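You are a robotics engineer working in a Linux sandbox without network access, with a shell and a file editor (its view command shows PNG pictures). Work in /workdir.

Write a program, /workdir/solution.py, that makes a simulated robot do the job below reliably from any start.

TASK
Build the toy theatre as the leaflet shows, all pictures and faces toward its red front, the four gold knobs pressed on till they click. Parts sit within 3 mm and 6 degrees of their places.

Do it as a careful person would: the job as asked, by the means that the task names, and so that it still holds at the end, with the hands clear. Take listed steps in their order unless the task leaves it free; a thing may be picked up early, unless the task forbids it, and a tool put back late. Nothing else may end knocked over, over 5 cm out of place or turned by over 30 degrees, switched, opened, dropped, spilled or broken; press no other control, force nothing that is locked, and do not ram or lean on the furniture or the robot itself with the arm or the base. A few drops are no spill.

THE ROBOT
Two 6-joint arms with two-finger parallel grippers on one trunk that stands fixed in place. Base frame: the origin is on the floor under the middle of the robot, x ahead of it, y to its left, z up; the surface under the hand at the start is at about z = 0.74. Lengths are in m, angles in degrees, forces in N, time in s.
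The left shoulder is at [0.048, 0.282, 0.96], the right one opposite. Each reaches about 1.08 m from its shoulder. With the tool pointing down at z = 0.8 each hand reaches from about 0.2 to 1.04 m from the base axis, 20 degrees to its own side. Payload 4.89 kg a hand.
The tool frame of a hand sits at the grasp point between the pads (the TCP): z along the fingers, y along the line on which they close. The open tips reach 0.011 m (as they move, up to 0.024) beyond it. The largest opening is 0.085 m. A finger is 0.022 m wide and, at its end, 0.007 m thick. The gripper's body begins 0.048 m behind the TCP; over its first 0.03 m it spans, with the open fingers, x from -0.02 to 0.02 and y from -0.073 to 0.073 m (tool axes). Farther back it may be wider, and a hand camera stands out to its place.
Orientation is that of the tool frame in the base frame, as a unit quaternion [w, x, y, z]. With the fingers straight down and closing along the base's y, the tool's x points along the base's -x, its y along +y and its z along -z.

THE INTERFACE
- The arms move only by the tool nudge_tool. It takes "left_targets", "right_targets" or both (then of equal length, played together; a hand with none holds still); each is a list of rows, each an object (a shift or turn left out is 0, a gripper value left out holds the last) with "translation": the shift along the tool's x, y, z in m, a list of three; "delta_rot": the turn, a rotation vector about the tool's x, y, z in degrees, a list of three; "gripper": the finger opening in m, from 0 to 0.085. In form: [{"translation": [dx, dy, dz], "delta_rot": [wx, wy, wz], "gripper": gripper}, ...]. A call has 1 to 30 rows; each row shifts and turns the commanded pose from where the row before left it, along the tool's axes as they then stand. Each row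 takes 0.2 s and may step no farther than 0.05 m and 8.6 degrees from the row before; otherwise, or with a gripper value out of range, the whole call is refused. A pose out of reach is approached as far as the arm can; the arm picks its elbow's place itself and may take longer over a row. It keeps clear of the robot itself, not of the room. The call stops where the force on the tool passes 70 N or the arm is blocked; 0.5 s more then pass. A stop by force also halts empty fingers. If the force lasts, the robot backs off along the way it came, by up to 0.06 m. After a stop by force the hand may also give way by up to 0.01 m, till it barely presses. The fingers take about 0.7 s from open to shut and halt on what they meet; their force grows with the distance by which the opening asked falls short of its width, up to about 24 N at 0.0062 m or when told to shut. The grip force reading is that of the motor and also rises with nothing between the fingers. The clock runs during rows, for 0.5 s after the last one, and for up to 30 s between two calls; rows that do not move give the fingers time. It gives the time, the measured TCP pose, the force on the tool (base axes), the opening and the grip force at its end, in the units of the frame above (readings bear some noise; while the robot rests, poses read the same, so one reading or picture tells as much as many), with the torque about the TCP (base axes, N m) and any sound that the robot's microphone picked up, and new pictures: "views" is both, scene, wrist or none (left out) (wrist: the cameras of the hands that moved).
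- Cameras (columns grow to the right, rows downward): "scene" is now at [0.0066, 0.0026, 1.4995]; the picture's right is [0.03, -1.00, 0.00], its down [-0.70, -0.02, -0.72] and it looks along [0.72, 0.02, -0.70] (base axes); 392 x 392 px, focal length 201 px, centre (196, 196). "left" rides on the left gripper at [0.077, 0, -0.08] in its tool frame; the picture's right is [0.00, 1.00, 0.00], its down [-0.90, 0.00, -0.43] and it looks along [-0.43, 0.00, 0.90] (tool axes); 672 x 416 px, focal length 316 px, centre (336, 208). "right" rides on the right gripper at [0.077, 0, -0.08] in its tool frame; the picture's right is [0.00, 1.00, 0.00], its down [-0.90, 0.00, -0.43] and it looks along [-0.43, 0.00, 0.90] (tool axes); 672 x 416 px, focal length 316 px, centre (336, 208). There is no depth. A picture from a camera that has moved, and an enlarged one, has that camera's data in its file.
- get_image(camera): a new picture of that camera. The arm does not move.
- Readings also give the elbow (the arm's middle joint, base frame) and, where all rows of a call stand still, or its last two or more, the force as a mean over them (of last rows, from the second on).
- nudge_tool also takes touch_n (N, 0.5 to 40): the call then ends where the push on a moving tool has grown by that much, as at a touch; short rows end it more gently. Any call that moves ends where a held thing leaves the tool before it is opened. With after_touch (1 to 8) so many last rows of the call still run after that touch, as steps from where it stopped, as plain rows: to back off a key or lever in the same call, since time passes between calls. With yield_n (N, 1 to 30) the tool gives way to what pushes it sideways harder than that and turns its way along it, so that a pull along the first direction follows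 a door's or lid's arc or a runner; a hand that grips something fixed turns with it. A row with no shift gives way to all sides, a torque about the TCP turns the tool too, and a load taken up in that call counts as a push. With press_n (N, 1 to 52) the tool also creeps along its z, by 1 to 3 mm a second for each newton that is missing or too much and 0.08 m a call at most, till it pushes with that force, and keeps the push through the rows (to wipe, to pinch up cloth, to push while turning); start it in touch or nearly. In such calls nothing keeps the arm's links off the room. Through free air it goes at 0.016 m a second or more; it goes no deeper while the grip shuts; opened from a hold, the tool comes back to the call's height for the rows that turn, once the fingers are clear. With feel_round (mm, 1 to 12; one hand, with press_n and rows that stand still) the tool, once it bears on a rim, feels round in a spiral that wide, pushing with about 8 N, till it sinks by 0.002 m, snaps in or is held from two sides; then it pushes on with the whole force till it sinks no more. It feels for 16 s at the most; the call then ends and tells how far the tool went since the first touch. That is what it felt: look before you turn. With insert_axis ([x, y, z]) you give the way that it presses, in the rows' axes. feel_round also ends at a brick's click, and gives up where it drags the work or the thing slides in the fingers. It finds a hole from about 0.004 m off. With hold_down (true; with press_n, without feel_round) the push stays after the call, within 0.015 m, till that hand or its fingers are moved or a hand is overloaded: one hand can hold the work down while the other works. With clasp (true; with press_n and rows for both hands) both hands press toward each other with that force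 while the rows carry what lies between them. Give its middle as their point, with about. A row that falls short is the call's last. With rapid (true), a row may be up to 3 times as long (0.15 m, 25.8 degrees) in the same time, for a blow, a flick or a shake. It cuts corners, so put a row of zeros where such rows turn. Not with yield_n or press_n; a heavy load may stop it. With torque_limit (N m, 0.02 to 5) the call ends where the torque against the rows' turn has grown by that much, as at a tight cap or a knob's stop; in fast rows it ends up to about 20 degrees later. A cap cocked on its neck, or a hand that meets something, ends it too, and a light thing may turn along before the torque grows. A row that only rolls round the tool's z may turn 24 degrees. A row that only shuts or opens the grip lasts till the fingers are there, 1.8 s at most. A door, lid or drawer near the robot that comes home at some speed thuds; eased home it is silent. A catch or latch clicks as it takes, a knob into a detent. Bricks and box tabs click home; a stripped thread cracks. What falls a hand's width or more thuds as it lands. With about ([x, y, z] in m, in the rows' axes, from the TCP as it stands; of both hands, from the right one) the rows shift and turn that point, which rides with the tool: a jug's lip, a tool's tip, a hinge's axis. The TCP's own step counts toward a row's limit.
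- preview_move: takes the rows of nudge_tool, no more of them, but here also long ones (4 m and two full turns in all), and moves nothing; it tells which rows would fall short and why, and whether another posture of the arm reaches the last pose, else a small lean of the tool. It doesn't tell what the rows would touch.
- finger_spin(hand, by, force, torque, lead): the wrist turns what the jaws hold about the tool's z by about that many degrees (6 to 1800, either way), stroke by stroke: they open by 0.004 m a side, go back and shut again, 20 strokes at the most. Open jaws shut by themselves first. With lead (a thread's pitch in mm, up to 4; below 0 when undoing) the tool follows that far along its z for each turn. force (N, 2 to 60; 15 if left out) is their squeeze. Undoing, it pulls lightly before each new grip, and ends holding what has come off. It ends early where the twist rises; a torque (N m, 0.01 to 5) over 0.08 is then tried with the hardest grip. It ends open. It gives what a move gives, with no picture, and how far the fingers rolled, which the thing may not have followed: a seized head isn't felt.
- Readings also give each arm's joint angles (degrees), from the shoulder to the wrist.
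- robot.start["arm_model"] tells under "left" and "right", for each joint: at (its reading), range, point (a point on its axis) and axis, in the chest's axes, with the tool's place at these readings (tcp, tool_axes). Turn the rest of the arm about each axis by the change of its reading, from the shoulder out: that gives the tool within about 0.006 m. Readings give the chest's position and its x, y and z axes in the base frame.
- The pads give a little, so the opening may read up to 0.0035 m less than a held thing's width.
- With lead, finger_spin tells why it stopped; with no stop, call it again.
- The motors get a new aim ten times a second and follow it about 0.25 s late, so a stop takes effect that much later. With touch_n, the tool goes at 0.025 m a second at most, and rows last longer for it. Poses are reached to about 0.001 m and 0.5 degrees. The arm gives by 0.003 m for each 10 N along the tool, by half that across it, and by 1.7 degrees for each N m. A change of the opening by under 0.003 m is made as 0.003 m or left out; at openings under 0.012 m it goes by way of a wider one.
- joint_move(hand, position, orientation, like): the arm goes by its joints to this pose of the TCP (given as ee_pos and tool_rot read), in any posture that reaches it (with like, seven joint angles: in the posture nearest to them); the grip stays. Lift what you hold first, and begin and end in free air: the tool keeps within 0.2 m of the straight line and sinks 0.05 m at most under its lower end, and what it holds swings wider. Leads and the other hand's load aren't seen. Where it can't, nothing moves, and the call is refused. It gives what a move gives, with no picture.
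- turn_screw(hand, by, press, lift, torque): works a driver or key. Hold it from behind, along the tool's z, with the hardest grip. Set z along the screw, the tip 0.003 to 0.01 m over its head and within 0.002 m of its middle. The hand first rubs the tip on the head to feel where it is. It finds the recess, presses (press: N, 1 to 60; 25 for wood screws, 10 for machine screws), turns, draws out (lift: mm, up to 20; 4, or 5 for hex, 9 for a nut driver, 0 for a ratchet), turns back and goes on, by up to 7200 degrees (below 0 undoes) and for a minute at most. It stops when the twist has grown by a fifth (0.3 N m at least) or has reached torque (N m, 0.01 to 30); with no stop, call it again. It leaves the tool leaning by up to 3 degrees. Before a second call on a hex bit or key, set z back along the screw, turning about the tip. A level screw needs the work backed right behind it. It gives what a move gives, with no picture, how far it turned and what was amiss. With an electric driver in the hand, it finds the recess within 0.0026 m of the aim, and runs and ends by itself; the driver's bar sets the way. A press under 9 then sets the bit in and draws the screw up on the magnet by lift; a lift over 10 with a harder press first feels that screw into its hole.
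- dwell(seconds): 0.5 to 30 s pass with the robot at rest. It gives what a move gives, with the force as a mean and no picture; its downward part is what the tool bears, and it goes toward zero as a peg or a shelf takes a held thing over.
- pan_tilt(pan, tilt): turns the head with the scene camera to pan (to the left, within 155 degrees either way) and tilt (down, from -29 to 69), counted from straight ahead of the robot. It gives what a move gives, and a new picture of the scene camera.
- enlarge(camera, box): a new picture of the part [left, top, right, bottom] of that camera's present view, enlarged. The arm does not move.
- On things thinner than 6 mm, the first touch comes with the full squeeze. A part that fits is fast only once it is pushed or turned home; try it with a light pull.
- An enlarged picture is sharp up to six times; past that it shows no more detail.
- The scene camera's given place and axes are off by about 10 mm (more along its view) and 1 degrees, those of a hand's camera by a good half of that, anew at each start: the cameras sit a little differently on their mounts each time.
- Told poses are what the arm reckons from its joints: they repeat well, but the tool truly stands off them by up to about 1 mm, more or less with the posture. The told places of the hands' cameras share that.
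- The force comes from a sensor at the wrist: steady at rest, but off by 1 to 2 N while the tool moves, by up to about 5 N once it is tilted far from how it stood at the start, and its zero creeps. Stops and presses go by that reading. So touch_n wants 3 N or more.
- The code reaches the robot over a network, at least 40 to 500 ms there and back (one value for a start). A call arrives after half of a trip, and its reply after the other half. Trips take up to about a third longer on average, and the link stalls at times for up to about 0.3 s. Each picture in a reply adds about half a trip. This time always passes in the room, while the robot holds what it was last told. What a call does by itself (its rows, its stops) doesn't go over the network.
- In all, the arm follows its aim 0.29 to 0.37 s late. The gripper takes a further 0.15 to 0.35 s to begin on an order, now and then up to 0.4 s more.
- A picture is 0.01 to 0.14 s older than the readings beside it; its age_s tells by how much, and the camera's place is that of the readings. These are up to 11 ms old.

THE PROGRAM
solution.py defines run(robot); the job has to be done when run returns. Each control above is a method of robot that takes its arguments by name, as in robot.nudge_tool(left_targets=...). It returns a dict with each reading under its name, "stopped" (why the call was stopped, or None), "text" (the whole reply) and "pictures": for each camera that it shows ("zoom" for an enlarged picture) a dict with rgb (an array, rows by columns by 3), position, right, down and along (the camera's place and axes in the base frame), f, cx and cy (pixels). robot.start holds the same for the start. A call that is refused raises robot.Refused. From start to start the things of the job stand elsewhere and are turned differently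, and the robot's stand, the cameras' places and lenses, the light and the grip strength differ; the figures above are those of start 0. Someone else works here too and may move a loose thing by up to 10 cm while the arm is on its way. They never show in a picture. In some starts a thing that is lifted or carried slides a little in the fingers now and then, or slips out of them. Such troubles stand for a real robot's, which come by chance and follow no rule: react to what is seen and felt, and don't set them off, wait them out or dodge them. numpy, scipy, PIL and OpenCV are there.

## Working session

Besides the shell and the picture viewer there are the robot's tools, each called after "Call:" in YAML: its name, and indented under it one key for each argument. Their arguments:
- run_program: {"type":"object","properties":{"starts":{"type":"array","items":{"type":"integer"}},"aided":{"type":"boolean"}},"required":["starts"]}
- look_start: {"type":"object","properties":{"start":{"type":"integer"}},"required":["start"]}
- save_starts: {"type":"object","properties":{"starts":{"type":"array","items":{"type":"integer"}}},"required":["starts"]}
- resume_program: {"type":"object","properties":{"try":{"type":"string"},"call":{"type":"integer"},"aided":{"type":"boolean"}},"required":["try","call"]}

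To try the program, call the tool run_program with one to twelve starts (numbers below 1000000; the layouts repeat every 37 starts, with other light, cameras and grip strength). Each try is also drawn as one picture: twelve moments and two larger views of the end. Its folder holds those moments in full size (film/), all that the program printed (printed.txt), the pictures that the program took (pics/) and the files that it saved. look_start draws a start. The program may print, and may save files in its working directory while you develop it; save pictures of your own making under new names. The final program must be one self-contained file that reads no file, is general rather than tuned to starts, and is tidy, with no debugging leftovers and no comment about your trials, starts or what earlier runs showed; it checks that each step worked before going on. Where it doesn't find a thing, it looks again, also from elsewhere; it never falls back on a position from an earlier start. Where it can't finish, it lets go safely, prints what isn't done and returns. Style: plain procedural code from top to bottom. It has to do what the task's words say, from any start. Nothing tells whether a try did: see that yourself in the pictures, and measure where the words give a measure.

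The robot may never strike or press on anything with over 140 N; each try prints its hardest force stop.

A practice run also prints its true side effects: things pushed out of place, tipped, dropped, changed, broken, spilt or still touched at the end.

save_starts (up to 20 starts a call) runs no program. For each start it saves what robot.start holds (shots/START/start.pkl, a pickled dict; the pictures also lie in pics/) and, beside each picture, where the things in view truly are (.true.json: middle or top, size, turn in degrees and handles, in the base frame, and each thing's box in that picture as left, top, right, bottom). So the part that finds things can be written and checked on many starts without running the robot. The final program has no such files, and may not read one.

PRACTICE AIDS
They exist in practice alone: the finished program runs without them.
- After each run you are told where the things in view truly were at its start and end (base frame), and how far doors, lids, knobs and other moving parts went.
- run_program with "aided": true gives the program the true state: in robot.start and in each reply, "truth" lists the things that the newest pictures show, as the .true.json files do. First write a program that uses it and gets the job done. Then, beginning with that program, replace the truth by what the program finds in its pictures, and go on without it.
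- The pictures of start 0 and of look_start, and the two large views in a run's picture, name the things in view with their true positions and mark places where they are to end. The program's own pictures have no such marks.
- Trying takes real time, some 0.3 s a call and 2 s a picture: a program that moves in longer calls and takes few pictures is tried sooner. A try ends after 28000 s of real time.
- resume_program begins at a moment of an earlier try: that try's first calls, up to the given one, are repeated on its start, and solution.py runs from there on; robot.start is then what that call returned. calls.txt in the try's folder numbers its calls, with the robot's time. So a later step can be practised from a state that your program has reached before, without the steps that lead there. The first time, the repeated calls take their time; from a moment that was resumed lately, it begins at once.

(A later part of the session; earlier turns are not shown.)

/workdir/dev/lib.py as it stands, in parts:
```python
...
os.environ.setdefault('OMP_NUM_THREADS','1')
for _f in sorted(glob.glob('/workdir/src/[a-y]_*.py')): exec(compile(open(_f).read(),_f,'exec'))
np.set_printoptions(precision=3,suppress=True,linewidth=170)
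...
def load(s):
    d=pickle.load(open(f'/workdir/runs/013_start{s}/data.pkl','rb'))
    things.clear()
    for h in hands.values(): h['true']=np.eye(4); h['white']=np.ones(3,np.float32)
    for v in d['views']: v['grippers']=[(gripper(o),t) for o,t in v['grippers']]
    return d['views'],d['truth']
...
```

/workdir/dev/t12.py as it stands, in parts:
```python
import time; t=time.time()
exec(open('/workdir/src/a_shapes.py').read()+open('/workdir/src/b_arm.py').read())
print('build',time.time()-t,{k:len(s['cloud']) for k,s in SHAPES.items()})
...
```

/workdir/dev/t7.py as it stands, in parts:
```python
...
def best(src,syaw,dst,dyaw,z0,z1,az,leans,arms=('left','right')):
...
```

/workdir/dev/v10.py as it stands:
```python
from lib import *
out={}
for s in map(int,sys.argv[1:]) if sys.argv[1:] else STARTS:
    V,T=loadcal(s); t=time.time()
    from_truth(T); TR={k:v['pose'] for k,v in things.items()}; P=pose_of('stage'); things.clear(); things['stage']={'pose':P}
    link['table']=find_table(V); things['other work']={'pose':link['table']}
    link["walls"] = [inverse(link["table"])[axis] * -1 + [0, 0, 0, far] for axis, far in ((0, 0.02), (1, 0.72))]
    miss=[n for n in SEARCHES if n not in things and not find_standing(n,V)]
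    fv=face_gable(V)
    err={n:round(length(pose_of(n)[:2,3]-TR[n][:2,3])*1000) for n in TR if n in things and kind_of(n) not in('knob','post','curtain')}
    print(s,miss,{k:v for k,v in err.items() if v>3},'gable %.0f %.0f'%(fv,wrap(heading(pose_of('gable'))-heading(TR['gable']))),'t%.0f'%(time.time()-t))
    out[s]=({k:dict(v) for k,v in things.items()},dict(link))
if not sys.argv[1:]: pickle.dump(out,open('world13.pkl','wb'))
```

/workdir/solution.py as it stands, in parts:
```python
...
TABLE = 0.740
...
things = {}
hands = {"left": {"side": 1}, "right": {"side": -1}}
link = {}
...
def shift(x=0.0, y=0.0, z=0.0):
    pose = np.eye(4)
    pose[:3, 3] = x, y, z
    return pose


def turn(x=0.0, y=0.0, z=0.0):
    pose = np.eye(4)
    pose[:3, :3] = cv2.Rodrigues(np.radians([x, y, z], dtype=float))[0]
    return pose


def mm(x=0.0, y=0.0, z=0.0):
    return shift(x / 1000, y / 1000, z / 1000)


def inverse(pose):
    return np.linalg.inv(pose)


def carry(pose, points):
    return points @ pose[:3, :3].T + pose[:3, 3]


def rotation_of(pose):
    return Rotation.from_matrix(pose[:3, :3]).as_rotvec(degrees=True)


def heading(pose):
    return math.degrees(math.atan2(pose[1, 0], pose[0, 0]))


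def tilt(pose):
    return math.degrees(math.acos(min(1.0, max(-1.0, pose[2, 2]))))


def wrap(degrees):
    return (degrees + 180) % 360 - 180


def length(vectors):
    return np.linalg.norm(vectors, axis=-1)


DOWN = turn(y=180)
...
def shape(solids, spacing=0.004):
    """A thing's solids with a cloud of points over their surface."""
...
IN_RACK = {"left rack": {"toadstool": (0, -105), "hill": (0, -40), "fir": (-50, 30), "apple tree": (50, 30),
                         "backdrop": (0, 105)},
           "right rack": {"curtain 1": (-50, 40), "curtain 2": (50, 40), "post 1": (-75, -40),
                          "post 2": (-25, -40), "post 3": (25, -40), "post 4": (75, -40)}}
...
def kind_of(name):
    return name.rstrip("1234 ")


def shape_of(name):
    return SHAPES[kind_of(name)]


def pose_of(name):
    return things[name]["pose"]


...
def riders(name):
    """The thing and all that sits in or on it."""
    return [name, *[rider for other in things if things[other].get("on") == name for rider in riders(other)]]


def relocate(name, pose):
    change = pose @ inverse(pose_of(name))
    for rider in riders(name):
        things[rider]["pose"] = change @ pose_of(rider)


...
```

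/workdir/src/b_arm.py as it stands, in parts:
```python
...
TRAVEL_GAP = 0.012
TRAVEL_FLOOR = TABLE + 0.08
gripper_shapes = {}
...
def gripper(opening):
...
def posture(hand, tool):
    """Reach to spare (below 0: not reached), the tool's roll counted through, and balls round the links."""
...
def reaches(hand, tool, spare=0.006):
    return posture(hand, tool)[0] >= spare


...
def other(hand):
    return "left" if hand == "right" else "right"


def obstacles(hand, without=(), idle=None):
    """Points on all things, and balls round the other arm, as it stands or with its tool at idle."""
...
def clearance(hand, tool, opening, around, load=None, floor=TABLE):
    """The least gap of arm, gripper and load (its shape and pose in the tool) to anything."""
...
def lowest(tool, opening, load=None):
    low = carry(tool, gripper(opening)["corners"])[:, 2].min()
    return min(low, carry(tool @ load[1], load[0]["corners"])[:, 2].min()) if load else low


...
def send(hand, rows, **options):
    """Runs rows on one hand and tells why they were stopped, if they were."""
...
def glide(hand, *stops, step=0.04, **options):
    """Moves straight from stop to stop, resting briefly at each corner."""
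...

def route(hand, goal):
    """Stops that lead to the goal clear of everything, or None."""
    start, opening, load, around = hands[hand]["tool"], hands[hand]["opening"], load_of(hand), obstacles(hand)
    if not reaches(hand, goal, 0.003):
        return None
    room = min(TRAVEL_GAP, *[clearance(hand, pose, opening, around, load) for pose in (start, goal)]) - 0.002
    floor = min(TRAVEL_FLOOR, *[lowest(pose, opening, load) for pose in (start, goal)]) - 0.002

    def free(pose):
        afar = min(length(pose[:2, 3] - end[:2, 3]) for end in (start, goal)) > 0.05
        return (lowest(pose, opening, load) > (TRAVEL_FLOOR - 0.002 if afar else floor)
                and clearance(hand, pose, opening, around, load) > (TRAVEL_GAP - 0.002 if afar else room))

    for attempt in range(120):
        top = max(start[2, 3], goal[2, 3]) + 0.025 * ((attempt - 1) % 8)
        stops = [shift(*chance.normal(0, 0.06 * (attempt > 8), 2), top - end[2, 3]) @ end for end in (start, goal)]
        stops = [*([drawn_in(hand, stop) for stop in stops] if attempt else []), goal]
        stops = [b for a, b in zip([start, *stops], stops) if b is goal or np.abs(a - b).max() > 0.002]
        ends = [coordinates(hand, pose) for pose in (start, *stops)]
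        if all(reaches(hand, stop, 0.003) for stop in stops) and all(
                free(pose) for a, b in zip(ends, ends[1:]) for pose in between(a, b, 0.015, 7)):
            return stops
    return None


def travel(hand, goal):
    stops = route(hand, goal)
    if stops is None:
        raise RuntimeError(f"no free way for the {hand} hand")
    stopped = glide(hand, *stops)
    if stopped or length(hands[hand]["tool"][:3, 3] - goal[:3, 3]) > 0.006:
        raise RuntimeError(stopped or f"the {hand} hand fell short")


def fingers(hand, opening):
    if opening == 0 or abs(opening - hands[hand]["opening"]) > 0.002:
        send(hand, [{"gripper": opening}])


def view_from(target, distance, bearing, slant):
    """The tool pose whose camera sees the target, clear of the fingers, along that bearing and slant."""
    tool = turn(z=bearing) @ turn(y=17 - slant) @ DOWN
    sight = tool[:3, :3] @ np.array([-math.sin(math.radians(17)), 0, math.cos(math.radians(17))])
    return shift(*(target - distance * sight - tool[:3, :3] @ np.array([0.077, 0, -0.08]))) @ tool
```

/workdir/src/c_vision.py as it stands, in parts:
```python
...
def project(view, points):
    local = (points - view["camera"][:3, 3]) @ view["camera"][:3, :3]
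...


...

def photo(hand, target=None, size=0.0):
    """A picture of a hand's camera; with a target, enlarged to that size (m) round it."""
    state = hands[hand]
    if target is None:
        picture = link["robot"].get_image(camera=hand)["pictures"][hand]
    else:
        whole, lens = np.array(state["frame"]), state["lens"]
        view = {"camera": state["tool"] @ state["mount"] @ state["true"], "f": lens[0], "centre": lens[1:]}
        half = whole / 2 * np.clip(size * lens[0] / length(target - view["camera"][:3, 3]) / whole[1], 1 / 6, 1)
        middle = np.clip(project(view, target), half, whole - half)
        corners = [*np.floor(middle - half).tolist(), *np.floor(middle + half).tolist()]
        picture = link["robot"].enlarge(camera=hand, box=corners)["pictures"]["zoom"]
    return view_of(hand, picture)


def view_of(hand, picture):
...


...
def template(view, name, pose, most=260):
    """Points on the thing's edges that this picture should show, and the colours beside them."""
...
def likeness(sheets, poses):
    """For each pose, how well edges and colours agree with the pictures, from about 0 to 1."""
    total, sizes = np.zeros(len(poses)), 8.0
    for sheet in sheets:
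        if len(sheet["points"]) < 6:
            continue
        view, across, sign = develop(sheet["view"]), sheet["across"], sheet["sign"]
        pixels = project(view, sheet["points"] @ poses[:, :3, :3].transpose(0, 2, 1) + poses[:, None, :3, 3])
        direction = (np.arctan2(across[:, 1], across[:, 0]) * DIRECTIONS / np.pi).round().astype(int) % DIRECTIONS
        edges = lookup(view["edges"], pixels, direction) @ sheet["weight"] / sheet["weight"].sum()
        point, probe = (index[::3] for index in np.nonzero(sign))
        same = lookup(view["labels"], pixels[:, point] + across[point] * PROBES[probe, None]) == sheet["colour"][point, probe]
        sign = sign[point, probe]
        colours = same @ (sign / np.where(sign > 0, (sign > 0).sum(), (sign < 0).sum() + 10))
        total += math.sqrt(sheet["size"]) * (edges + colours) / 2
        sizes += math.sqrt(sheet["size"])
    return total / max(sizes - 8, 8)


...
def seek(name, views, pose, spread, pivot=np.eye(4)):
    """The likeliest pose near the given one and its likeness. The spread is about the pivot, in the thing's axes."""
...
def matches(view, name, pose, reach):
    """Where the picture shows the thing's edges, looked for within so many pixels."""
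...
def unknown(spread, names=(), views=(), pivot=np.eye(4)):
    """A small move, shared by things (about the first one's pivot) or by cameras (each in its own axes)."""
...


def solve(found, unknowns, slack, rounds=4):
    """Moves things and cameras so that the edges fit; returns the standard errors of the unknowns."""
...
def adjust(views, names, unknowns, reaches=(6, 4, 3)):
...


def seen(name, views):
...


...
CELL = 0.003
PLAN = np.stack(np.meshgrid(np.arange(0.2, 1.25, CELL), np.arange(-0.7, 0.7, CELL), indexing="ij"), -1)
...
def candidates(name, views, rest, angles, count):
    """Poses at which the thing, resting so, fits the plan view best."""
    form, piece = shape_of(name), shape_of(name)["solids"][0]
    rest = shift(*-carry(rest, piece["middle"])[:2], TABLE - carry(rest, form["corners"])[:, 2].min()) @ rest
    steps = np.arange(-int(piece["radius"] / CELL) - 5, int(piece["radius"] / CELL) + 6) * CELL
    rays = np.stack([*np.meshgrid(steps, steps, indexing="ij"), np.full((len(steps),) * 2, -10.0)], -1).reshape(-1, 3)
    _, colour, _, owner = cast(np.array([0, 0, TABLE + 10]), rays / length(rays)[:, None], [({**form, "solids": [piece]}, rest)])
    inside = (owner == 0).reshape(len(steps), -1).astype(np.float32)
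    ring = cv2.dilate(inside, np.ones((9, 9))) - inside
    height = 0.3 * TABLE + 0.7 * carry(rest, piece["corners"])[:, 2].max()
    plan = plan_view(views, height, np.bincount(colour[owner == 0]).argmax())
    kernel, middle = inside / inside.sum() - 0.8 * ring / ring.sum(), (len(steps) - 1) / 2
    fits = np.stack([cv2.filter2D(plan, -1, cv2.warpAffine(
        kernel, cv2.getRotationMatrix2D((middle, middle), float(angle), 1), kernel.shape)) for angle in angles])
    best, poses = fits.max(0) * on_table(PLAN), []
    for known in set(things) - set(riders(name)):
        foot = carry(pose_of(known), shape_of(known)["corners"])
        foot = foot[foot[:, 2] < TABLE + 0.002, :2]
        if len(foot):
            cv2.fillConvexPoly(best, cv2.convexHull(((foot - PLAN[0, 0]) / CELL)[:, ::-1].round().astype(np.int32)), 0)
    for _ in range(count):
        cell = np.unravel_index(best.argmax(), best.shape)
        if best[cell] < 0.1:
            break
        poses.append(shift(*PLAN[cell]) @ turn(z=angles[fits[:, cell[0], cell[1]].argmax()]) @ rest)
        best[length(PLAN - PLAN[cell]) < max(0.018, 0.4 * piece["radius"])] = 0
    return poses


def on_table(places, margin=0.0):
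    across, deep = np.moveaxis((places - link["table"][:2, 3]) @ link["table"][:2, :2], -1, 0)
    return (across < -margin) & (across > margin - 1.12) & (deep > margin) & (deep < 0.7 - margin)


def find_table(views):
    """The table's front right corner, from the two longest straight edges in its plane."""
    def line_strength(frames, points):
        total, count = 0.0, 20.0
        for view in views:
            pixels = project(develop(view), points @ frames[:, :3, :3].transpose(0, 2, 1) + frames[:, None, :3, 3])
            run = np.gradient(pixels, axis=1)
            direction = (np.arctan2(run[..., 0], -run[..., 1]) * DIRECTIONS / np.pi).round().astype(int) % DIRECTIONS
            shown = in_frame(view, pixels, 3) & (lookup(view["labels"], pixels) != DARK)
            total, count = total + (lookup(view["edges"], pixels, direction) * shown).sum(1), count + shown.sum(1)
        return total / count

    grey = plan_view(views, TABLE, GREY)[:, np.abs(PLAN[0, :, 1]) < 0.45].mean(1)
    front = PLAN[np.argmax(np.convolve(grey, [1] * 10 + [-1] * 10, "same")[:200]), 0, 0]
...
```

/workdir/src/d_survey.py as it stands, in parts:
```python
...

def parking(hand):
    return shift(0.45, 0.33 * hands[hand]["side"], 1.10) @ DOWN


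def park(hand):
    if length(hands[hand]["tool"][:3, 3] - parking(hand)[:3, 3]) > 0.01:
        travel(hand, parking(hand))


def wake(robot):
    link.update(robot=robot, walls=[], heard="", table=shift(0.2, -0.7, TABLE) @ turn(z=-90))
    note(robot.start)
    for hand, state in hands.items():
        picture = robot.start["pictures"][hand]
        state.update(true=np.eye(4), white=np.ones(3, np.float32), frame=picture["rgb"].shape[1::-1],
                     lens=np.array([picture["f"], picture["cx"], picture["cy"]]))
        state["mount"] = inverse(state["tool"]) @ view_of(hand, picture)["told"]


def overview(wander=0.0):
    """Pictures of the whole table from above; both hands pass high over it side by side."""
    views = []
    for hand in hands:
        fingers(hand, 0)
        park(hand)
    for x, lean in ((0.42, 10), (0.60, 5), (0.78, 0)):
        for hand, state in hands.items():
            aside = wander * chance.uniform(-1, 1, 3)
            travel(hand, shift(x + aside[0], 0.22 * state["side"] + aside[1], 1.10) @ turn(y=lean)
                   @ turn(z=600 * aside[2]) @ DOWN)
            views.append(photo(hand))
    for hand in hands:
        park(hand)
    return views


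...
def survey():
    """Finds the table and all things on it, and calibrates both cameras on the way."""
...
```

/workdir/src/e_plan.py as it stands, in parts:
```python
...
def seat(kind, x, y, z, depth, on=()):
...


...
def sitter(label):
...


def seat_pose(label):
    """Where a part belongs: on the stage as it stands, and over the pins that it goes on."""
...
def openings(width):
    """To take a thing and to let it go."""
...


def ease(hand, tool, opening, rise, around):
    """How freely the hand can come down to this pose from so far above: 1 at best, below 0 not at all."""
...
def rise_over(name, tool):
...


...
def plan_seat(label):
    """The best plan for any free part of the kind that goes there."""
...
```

View /workdir/pics/m.png

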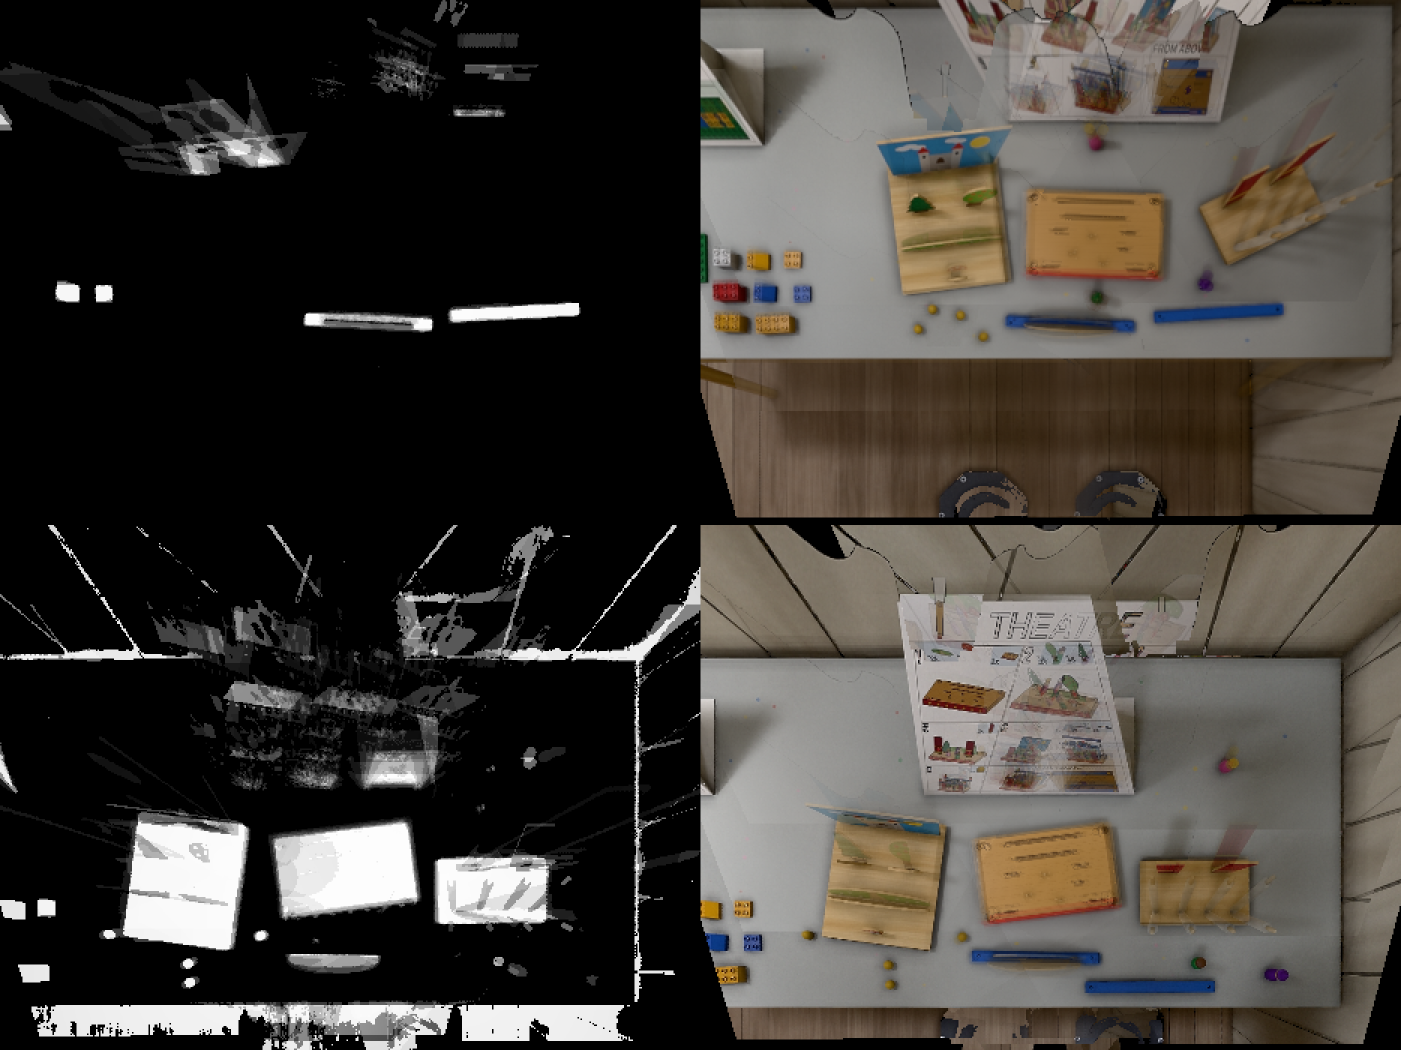

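```bash
cd /workdir/src; python3 - <<'E'
s=open('c_vision.py').read()
a=s.index('    for known in set(things) - set(riders(name)):'); b=s.index('def on_table')
s=s[:a]+'''    for known in set(things) - set(riders(name)):
        blot(best, carry(pose_of(known), shape_of(known)["corners"]), 0)
    for _ in range(count):
        cell = np.unravel_index(best.argmax(), best.shape)
        if best[cell] < 0.1:
            break
        poses.append(shift(*PLAN[cell]) @ turn(z=angles[fits[:, cell[0], cell[1]].argmax()]) @ rest)
        blot(best, carry(poses[-1], form["corners"]), 3)
        best[length(PLAN - PLAN[cell]) < 0.015] = 0
    return poses


def blot(plan, corners, border):
    """Clears the cells of a plan on which a thing with these corners rests."""
    foot = corners[corners[:, 2] < TABLE + 0.0045, :2]
    if len(foot):
        outline = cv2.convexHull(((foot - PLAN[0, 0]) / CELL)[:, ::-1].round().astype(np.int32))
        cv2.fillConvexPoly(plan, outline, 0)
        cv2.polylines(plan, [outline], True, 0, 2 * border + 1)


'''+s[b:]
s=s.replace('''    total, sizes = np.zeros(len(poses)), 8.0''','''    total, sizes = np.zeros(len(poses)), 0.0''').replace('return total / max(sizes - 8, 8)','return total / max(sizes, 5)')
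s=s.replace('''        return total / count

    grey''','''        return total / count

    grey''')
s=s.replace('''def photo(hand, target=None, size=0.0):
    """A picture of a hand's camera; with a target, enlarged to that size (m) round it."""
    state = hands[hand]
    if target is None:
        picture = link["robot"].get_image(camera=hand)["pictures"][hand]
    else:
        whole, lens = np.array(state["frame"]), state["lens"]
        view = {"camera": state["tool"] @ state["mount"] @ state["true"], "f": lens[0], "centre": lens[1:]}
        half = whole / 2 * np.clip(size * lens[0] / length(target - view["camera"][:3, 3]) / whole[1], 1 / 6, 1)
        middle = np.clip(project(view, target), half, whole - half)
        corners = [*np.floor(middle - half).tolist(), *np.floor(middle + half).tolist()]
        picture = link["robot"].enlarge(camera=hand, box=corners)["pictures"]["zoom"]
    return view_of(hand, picture)
''','''def framing(hand, tool, target, size):
    """The view that a hand's camera would have, enlarged to that size (m) round the target; it has no picture."""
    state = hands[hand]
    view = {**state["view"], "camera": tool @ state["mount"] @ state["true"],
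            "grippers": [(gripper(s["opening"]), tool if s is state else s["tool"]) for s in hands.values()]}
    whole = np.array(view["image"].shape[1::-1])
    share = np.clip(size * view["f"] / length(target - view["camera"][:3, 3]) / whole[1], 1 / 6, 1)
    corner = np.clip(project(view, target) - whole * share / 2, 0, whole * (1 - share))
    return {**view, "f": view["f"] / share, "centre": (view["centre"] - corner) / share,
            "box": [*corner.astype(int).tolist(), *(corner + whole * share).astype(int).tolist()]}


def photo(hand, target=None, size=0.0):
    """A picture of a hand's camera; with a target, enlarged round it."""
    if target is None:
        return view_of(hand, link["robot"].get_image(camera=hand)["pictures"][hand])
    frame = framing(hand, hands[hand]["tool"], target, size)["box"]
    return view_of(hand, link["robot"].enlarge(camera=hand, box=frame)["pictures"]["zoom"])
''')
open('c_vision.py','w').write(s)
s=open('d_survey.py').read()
a=s.index('        picture = robot.start["pictures"][hand]'); b=s.index('def overview')
s=s[:a]+'''        state.update(true=np.eye(4), white=np.ones(3, np.float32), load=None)
        state["view"] = view_of(hand, robot.start["pictures"][hand])
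        state["mount"] = inverse(state["tool"]) @ state["view"]["told"]


'''+s[b:]
s=s.replace('''def parking(hand):
    return shift(0.45, 0.33 * hands[hand]["side"], 1.10) @ DOWN


def park(hand):
    if length(hands[hand]["tool"][:3, 3] - parking(hand)[:3, 3]) > 0.01:
        travel(hand, parking(hand))


''','')
open('d_survey.py','w').write(s)
s=open('b_arm.py').read()
s=s.replace('''def travel(hand, goal):
    stops = route(hand, goal)
    if stops is None:
''','''def parking(hand):
    return shift(0.45, 0.33 * hands[hand]["side"], 1.10) @ DOWN


def parked(hand):
    return length(hands[hand]["tool"][:3, 3] - parking(hand)[:3, 3]) < 0.01


def park(hand):
    if not parked(hand):
        travel(hand, parking(hand), make_way=False)


def travel(hand, goal, make_way=True):
    """Goes to the goal on a free way; the other hand makes way if it has to."""
    make_way = make_way and not parked(other(hand))
    stops = route(hand, goal, 9 if make_way else 120)
    if stops is None and make_way:
        park(other(hand))
        stops = route(hand, goal)
    if stops is None:
''')
s=s.replace('def route(hand, goal):','def route(hand, goal, attempts=120):').replace('for attempt in range(120):','for attempt in range(attempts):')
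s=s.replace('''    if not reaches(hand, goal, 0.003):
        return None
    room = min(TRAVEL_GAP, *[clearance(hand, pose, opening, around, load) for pose in (start, goal)]) - 0.002
''','''    rooms = [clearance(hand, pose, opening, around, load) for pose in (start, goal)]
    if not reaches(hand, goal, 0.003) or rooms[1] < 0.001:
        return None
    room = min(TRAVEL_GAP, *rooms) - 0.002
''')
s=s.replace('''def fingers(hand, opening):''','''def slide(hand, way, step=0.002, **options):
    """Shifts the tool in the base's axes, by whole millimetres as the arm does."""
    count = math.ceil(length(np.array(way)) / step - 0.01)
    steps = np.diff(np.outer(np.arange(count + 1) / max(count, 1), way).round(3), axis=0)
    return send(hand, [{"translation": (s @ hands[hand]["tool"][:3, :3]).tolist()} for s in steps], **options)


def settle(hand, tool, point=np.zeros(3)):
    """A short move that brings a point (in the tool's axes) as near to its place as the arm can."""
    change = inverse(hands[hand]["tool"]) @ tool
    if length(rotation_of(change)) > 0.4:
        glide(hand, tool, step=0.008)
    for _ in range(2):
        miss = carry(tool, point) - carry(hands[hand]["tool"], point)
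        slide(hand, miss.round(3) * (np.abs(miss) > 0.00055), 0.008)


def fingers(hand, opening):''')
open('b_arm.py','w').write(s)
E
cat > f_skills.py <<'E'
# ---------------------------------------------------------------- measuring at the stage

IN_HAND = (3, 0.8, 3, 0.6, 2.5, 0.5)
IN_SEAT = (0.8, 0.8, 3, 1.5, 1.5, 1)


def camera_doubts(views):
    """The first view is that of the working hand; the others are tied to it through the stage."""
    return [unknown((0.3, 0.3, 0.4, 0.05, 0.05, 0.05) if view is views[0] else (0.8, 0.8, 0.8, 0.15, 0.15, 0.15),
                    views=[view]) for view in views]


def supports(label):
    return [sitter(post) for post in SEATS[label]["on"]]


def measure(name, label, views, spread, pivot=np.eye(4)):
    """Fits the stage, the part and what it goes on to the pictures; returns the part's likeness."""
    pose, score = seek("stage", views, pose_of("stage"), (2, 2, 0, 0, 0, 0.7))
    if score < 0.5:
        raise RuntimeError("the stage is not where it was")
    relocate("stage", pose)
    unknowns = [unknown((2, 2, 0, 0, 0, 0.7), riders("stage")), *camera_doubts(views)]
    found = [matches(view, "stage", seek("stage", [view], pose, (0.7, 0.7, 0, 0, 0, 0.1))[0], 4) for view in views]
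    for slack in (6, 2):
        solve(found, unknowns, slack)
    for post in supports(label):
        things[post]["pose"] = seek(post, views, pose_of(post), (0.2, 0.2, 0.1, 0.5, 0.5, 0))[0]
        unknowns.append(unknown((0.3, 0.3, 0.3, 0.5, 0.5, 0), [post]))
    things[name]["pose"] = seek(name, views, pose_of(name), spread, pivot)[0]
    adjust(views, [name, "stage", *supports(label)], [unknown(spread, [name], pivot=pivot), *unknowns], (4, 3))
    return seen(name, views)


def watched(name):
    """The point that the second camera aims at and the size of its picture."""
    form = shape_of(name)
    return carry(pose_of(name), form["middle"] * 0.5), max(0.13, 1.7 * form["radius"])


def doubt(name, label, views):
    """How far off (mm) the part's foot may be once it is measured in these views."""
    sheets = [template(view, n, pose_of(n), 90) for view in views for n in (name, "stage", *supports(label))]
    found = [{**s, "pixels": project(s["view"], carry(pose_of(s["name"]), s["points"]))} for s in sheets if len(s["points"])]
    errors = solve(found, [unknown((3, 3, 3, 2, 2, 2), [name]), *camera_doubts([dict(v) for v in views]),
                           *camera_doubts(views)], 2, rounds=1)[0]
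    half = shape_of(name)["corners"][:, 0].max() * 17.5 * (kind_of(name) not in ROUND)
    return length(errors * [1, 1, 0.5, 0.3, 0.3 + 0.5 * half, half])


def lookout(hand, name, label, avoid=()):
    """Brings the idle hand to where its camera shows best how the part stands to its seat."""
    idle, (target, size) = other(hand), watched(name)
    fingers(idle, 0)
    here, around, own = hands[idle]["tool"], obstacles(idle), framing(hand, hands[hand]["tool"], target, 1.0)
    options = []
    for tool in [here, *[view_from(target, *way) for way in itertools.product((0.3, 0.4), range(0, 360, 30), (30, 52))]]:
        if (reaches(idle, tool, 0.01) and abs(posture(idle, tool)[1]) < 200 and lowest(tool, 0) > TRAVEL_FLOOR
                and all(length(tool[:3, 3] - used[:3, 3]) > 0.1 for used in avoid) and clearance(idle, tool, 0, around) > 0.025):
            view = framing(idle, tool, target, size)
            own["grippers"] = view["grippers"]
            options.append((doubt(name, label, [own, view]) * (0.8 if tool is here else 1), tool))
    for _, tool in sorted(options, key=lambda option: option[0])[:5]:
        if tool is here or route(idle, tool, 30):
            return tool is here or travel(idle, tool, make_way=False)


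def both_views(hand, name):
    return [photo(hand), photo(other(hand), *watched(name))]


def misfit(name, label):
    """How a part stands to its seat: sideways and upward (mm, at its worst end), tilt and turn (degrees)."""
    off = inverse(seat_pose(label)) @ pose_of(name)
    round_one, half = kind_of(name) in ROUND, shape_of(name)["corners"][:, 0].max()
    ends = carry(off, np.outer((-1, 1), (0 if round_one else half, 0, 0)))
    spin = abs(wrap(heading(off)))
    return (1000 * length(off[:2, 3]), 1000 * ends[:, 2].max(), tilt(off),
            0 if round_one else min(spin, 180 - spin) if name in EITHER_WAY else spin)


# ---------------------------------------------------------------- taking and placing

def look_at(hand, name):
    """Checks from close by that a thing is still there, and takes over its exact place."""
    view, rack = photo(hand), things[name].get("on") in IN_RACK
    if rack:
        spread = (1.5, 1.5, 0.3, 0.3 if kind_of(name) == "post" else 2, 0.3, 0.5)
    else:
        spread = (3, 3, 0, 0, 0, 0 if kind_of(name) in ROUND and tilt(pose_of(name)) < 10 else 1.5)
    level = inverse(shift(*pose_of(name)[:3, 3]) @ turn(z=heading(pose_of(name)))) @ pose_of(name)
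    pose, score = seek(name, [view], pose_of(name), spread, inverse(level))
    if score < 0.5:
        raise RuntimeError(f"the {name} is not where it was")
    things[name]["pose"] = pose
    adjust([view], [name], [unknown(np.array(spread) / 2, [name], pivot=inverse(level))], (4, 3))


def take_hold(plan):
    """Comes down on a thing and shuts the fingers on it."""
    hand, name, hold, width = (plan[key] for key in ("hand", "name", "hold", "width"))
    tool = pose_of(name) @ inverse(hold)
    fingers(hand, openings(width)[0])
    if ease(hand, tool, openings(width)[0], 0.05, obstacles(hand, [name])) < 0.9:
        park(other(hand))
    travel(hand, shift(z=rise_over(name, tool)) @ tool)
    before = pose_of(name)
    look_at(hand, name)
    if things[name].get("on") in IN_RACK:
        things[name]["pose"] = shift(*pose_of(name)[:3, 3]) @ turn(z=heading(pose_of(name)))
    if kind_of(name) in ROUND and tilt(before) < 10:
        things[name]["pose"] = shift(*pose_of(name)[:3, 3] - before[:3, 3]) @ before
    tool = pose_of(name) @ inverse(hold)
    settle(hand, shift(z=hands[hand]["tool"][2, 3] - tool[2, 3]) @ tool)
    if slide(hand, (0, 0, tool[2, 3] - hands[hand]["tool"][2, 3]), 0.005, touch_n=6):
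        raise RuntimeError(f"the hand met something at the {name}")
    fingers(hand, 0)
    if not -0.0038 < hands[hand]["opening"] - width / 1000 < 0.003 or hands[hand]["opening"] < 0.0012:
        raise RuntimeError(f"the fingers missed the {name}")


def lift(hand, name):
    hands[hand].update(load=name, hold=inverse(hands[hand]["tool"]) @ pose_of(name))
    things[name].update(on=None, seat=None)
    stopped = slide(hand, (0, 0, 0.02), 0.003) or slide(hand, (0, 0, 0.015), 0.008)
    if stopped:
        raise RuntimeError(stopped)


def let_go(hand, width):
    hands[hand]["load"] = None
    fingers(hand, openings(width)[1])


def measure_held(hand, name, label):
    state = hands[hand]
    pivot = inverse(state["hold"]) @ shift(z=0.012)
    score = measure(name, label, both_views(hand, name), IN_HAND, pivot)
    if score < 0.4:
        things[name]["pose"] = state["tool"] @ state["hold"]
        score = measure(name, label, both_views(hand, name), np.multiply(IN_HAND, (3, 1, 4, 1, 4, 1)), pivot)
    if score < 0.4:
        raise RuntimeError(f"the {name} is not seen in the hand")
    state["hold"] = inverse(state["tool"]) @ pose_of(name)


def line_up(hand, name, label, height, aside=(0, 0)):
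    """Holds the part that high over its seat; returns how far it had to be moved sideways."""
    goal, hold = seat_pose(label), hands[hand]["hold"]
    off = inverse(goal) @ pose_of(name)
    spin = heading(off) if kind_of(name) in ROUND else 180 * (abs(heading(off)) > 90)
    goal = goal @ mm(*aside) @ shift(z=height) @ turn(z=spin)
    moved = length((goal - pose_of(name))[:2, 3])
    settle(hand, goal @ inverse(hold), hold[:3, 3])
    return moved


def insert(plan, label):
    """Carries the held part over its seat, lines it up by both cameras and lowers it in."""
    hand, name, depth = plan["hand"], plan["name"], SEATS[label]["depth"]
    travel(hand, shift(z=depth + 0.015) @ plan["goal"] @ inverse(hands[hand]["hold"]))
    lookout(hand, name, label)
    measure_held(hand, name, label)
    for aside in ((0, 0), (0, 0), (1, 0), (0, 1), (-1, 0), (0, -1), (1, 1), (-1, -1), (1, -1), (-1, 1)):
        for _ in range(3):
            line_up(hand, name, label, depth + 0.003, aside)
            measure_held(hand, name, label)
            if line_up(hand, name, label, depth + 0.003, aside) < 0.0016:
                break
        stopped = slide(hand, (0, 0, seat_pose(label)[2, 3] - pose_of(name)[2, 3]), 0.001, touch_n=7)
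        if stopped and "left the tool" in stopped:
            raise RuntimeError(stopped)
        measure_held(hand, name, label)
        if misfit(name, label)[1] < 1000 * depth - 3 or kind_of(name) == "knob":
            return
        slide(hand, (0, 0, depth + 0.004 + seat_pose(label)[2, 3] - pose_of(name)[2, 3]))
    raise RuntimeError(f"the {name} did not go in")


def check_seated(hand, name, label):
    """Looks whether the part, now let go, sits in its place."""
    things[name].update(on="stage", pose=shift(z=seat_pose(label)[2, 3] - pose_of(name)[2, 3]) @ pose_of(name))
    score = measure(name, label, both_views(hand, name), IN_SEAT)
    aside, up, lean, spin = misfit(name, label)
    if score < 0.4 or aside > 2.5 or up > 2 or lean > 5 or spin > 5:
        raise RuntimeError(f"the {name} does not sit right")
    things[name]["seat"] = label


def press_knob(hand):
    link["heard"] = ""
    for push in (12, 12, 12):
        slide(hand, (0, 0, -0.012), 0.001, touch_n=push)
        if "click" in link["heard"]:
            return


def put_in(label):
    plan = plan_seat(label)
    if plan is None:
        raise RuntimeError(f"no way to bring the {label} to its place")
    hand, name = plan["hand"], plan["name"]
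    take_hold(plan)
    lift(hand, name)
    insert(plan, label)
    if kind_of(name) == "knob":
        press_knob(hand)
    let_go(hand, plan["width"])
    slide(hand, (0, 0, 0.045), 0.006)
    check_seated(hand, name, label)
E
cat > y_main.py <<'E'
def run(robot):
    wake(robot)
    survey()
    for label in SEATS:
        try:
            put_in(label)
        except RuntimeError as trouble:
            print(label, trouble)
            for hand in hands:
                if hands[hand]["load"]:
                    return
                if hands[hand]["tool"][2, 3] < 1.0:
                    fingers(hand, hands[hand]["opening"] + 0.01)
                    slide(hand, (0, 0, 0.06), 0.01)
E
cat > z_debug.py <<'E'
import pickle, time, traceback, base64, zlib
_log=open("log.txt","w"); _n={"calls":0,"t":0,"pic":0,"depth":0}
def L(*a): _log.write(f"[{_n['calls']} {_n['t']:.0f}] "+" ".join(str(x) for x in a)+"\n"); _log.flush()
def _f(x,d=1): return np.round(np.array(x,float),d).tolist()
class _Robot:
    def __init__(s,r): s.r=r; s.start=r.start; s.Refused=r.Refused
    def __getattr__(s,k):
        def call(**kw):
            rep=getattr(s.r,k)(**kw); _n["calls"]+=1; _n["t"]=rep.get("time_s",_n["t"])
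            for t in rep.get("truth",[]): _n.setdefault("truth",[]).append(t)
            heard=[l for l in rep["text"].splitlines() if "heard" in l]
            if rep.get("stopped") or heard:
                h="left" if "left_targets" in kw else "right"
                L("   stop:",(rep.get("stopped") or "")[:40],heard,_f(rep.get(h+"_ee_pos",0),4),_f(rep.get(h+"_contact_force",0)))
            return rep
        return call
def _draw(view,names):
    im=view["image"].copy()
    for n in names:
        sh=template(view,n,pose_of(n),150)
        for q in project(view,carry(pose_of(n),sh["points"])):
            cv2.circle(im,(int(round(q[0]*16)),int(round(q[1]*16))),8,(0,255,255) if n==names[0] else (255,0,255),-1,cv2.LINE_8,4)
    return im
def _save(tag,views,names):
    global chance
    keep=chance; chance=np.random.default_rng(0)
    cv2.imwrite(f"o{_n['calls']:04d}_{tag.replace(' ','')}.jpg",np.hstack([_draw(v,names) for v in views])[:,:,::-1]); chance=keep
def _slim(v): return {**{k:v[k] for k in ("hand","told","camera","f","centre","image")},"grippers":[([k for k,g in gripper_shapes.items() if g is f][0]/1000,t) for f,t in v["grippers"]]}
def _state(): return {"things":{k:dict(v) for k,v in things.items()},"hands":{h:{k:v for k,v in s.items() if k!="view"} for h,s in hands.items()},"link":{k:v for k,v in link.items() if k not in("robot","views")}}
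def _wrap(name,before=None,after=None):
    f=globals()[name]
    def g(*a,**k):
        c=before(*a,**k) if before else None
        try: r=f(*a,**k)
        except RuntimeError as e:
            if not getattr(e,"told",0): L("!!",name,e); e.told=1
            raise
        if after: after(r,c,*a,**k)
        return r
    globals()[name]=g
def _m_before(name,label,views,spread,pivot=np.eye(4)):
    pickle.dump({**_state(),"views":[_slim(v) for v in views],"args":(name,label,spread,pivot)},open(f"m{_n['calls']:04d}.pkl","wb"))
    return pose_of(name),pose_of("stage")
def _m_after(r,c,name,label,views,spread,pivot=None):
    off=inverse(seat_pose(label))@pose_of(name); d=inverse(c[0])@pose_of(name); s=inverse(c[1])@pose_of("stage")
    L(f"  meas {r:.2f} off",_f(off[:3,3]*1000),_f(rotation_of(off@turn(z=-heading(off)*(kind_of(name) in ROUND)))),"chg",_f(d[:3,3]*1000),_f(rotation_of(d)),"stage",_f([*s[:2,3]*1000,heading(s)]))
    _save(name,views,[name,"stage",*supports(label)])
_wrap("measure",_m_before,_m_after)
_last={}
_wrap("photo",None,lambda r,c,*a,**k:_last.update(view=r))
def _l_after(r,c,hand,name):
    d=inverse(c)@pose_of(name); L(f"  look {seen(name,[_last['view']]):.2f}",_f(d[:3,3]*1000),_f(rotation_of(d))); _save("look"+name,[_last["view"]],[name])
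_wrap("look_at",lambda h,n:pose_of(n),_l_after)
_wrap("take_hold",lambda p:L(" plan",p["name"],p["hand"],f"lean {tilt(p['hold']@DOWN):.0f} worth {p['worth']:.2f}"),lambda r,c,p:L("  grip",_f(hands[p["hand"]]["opening"]*1000),_f(hands[p["hand"]]["force"])))
def _p_before(label):
    L("==",label); pickle.dump(_state(),open(f"s{_n['calls']:04d}.pkl","wb"))
_wrap("put_in",_p_before)
for _k in ("travel","insert","check_seated","lift"): _wrap(_k)
_run=run
def run(robot):
    if RESUME:
        S=pickle.loads(zlib.decompress(base64.b64decode(RESUME))); _n["calls"]=S["calls"]
        def _wake(r):
            things.update(S["things"]); link.update(S["link"],robot=r)
            for h in hands: hands[h].update(S["hands"][h],view={"f":316.3,"centre":np.array([335.5,207.5]),"image":np.zeros((416,672,3),np.uint8),"hand":h})
        globals().update(wake=_wake,survey=lambda:None)
        globals()["SEATS_ALL"]=dict(SEATS)
    try: _run(_Robot(robot))
    except Exception: L(traceback.format_exc()); print(traceback.format_exc()[-600:])
    L("end"); pickle.dump(_state(),open("end.pkl","wb"))
E
cat > ../build.py <<'E'
"""build.py [final | RUN CALL] [--extra file]"""
import sys,glob,pickle,zlib,base64
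a=sys.argv[1:]; extra=''
if '--extra' in a: i=a.index('--extra'); extra=open(a[i+1]).read(); a=a[:i]
parts=[open(f).read().strip('\n') for f in sorted(glob.glob('/workdir/src/[a-y]_*.py'))]
s='\n\n\n'.join(parts)+'\n'
if a!=['final']:
    R=''
    if a:
        S=pickle.load(open(glob.glob(f'/workdir/runs/{a[0]}*/s{int(a[1]):04d}.pkl')[0],'rb')); S['calls']=int(a[1]); R=base64.b64encode(zlib.compress(pickle.dumps(S))).decode()
    s+=f'\n\nRESUME={R!r}\n'+open('/workdir/src/z_debug.py').read()+'\n'+extra
compile(s,'solution.py','exec'); open('/workdir/solution.py','w').write(s); print(len(s.splitlines()),'lines')
E
cd ../dev; python3 v10.py
```

```text
0 [] {'apple tree': 4, 'backdrop': 4} gable 289 0 t9
1 [] {} gable 371 0 t10
2 [] {} gable 210 0 t10
3 [] {'fir': 4, 'backdrop': 4, 'apple tree': 4} gable 403 0 t9
6 [] {'fir': 5, 'apple tree': 5, 'backdrop': 5} gable 208 0 t8
7 [] {'apple tree': 4, 'backdrop': 4} gable 245 -0 t9
9 [] {} gable 206 -1 t9
12 [] {'backdrop': 4, 'queen': 4} gable 380 -0 t10
13 [] {} gable 378 0 t9
14 [] {} gable 339 1 t9
16 [] {} gable 219 0 t10
18 [] {} gable 322 -0 t9
```

```bash
cd /workdir; sed -i 's/^    for label in SEATS:$/    for label in [label for label in SEATS if not sitter(label)]:/' src/y_main.py; python3 build.py
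```

```text
1398 lines
```

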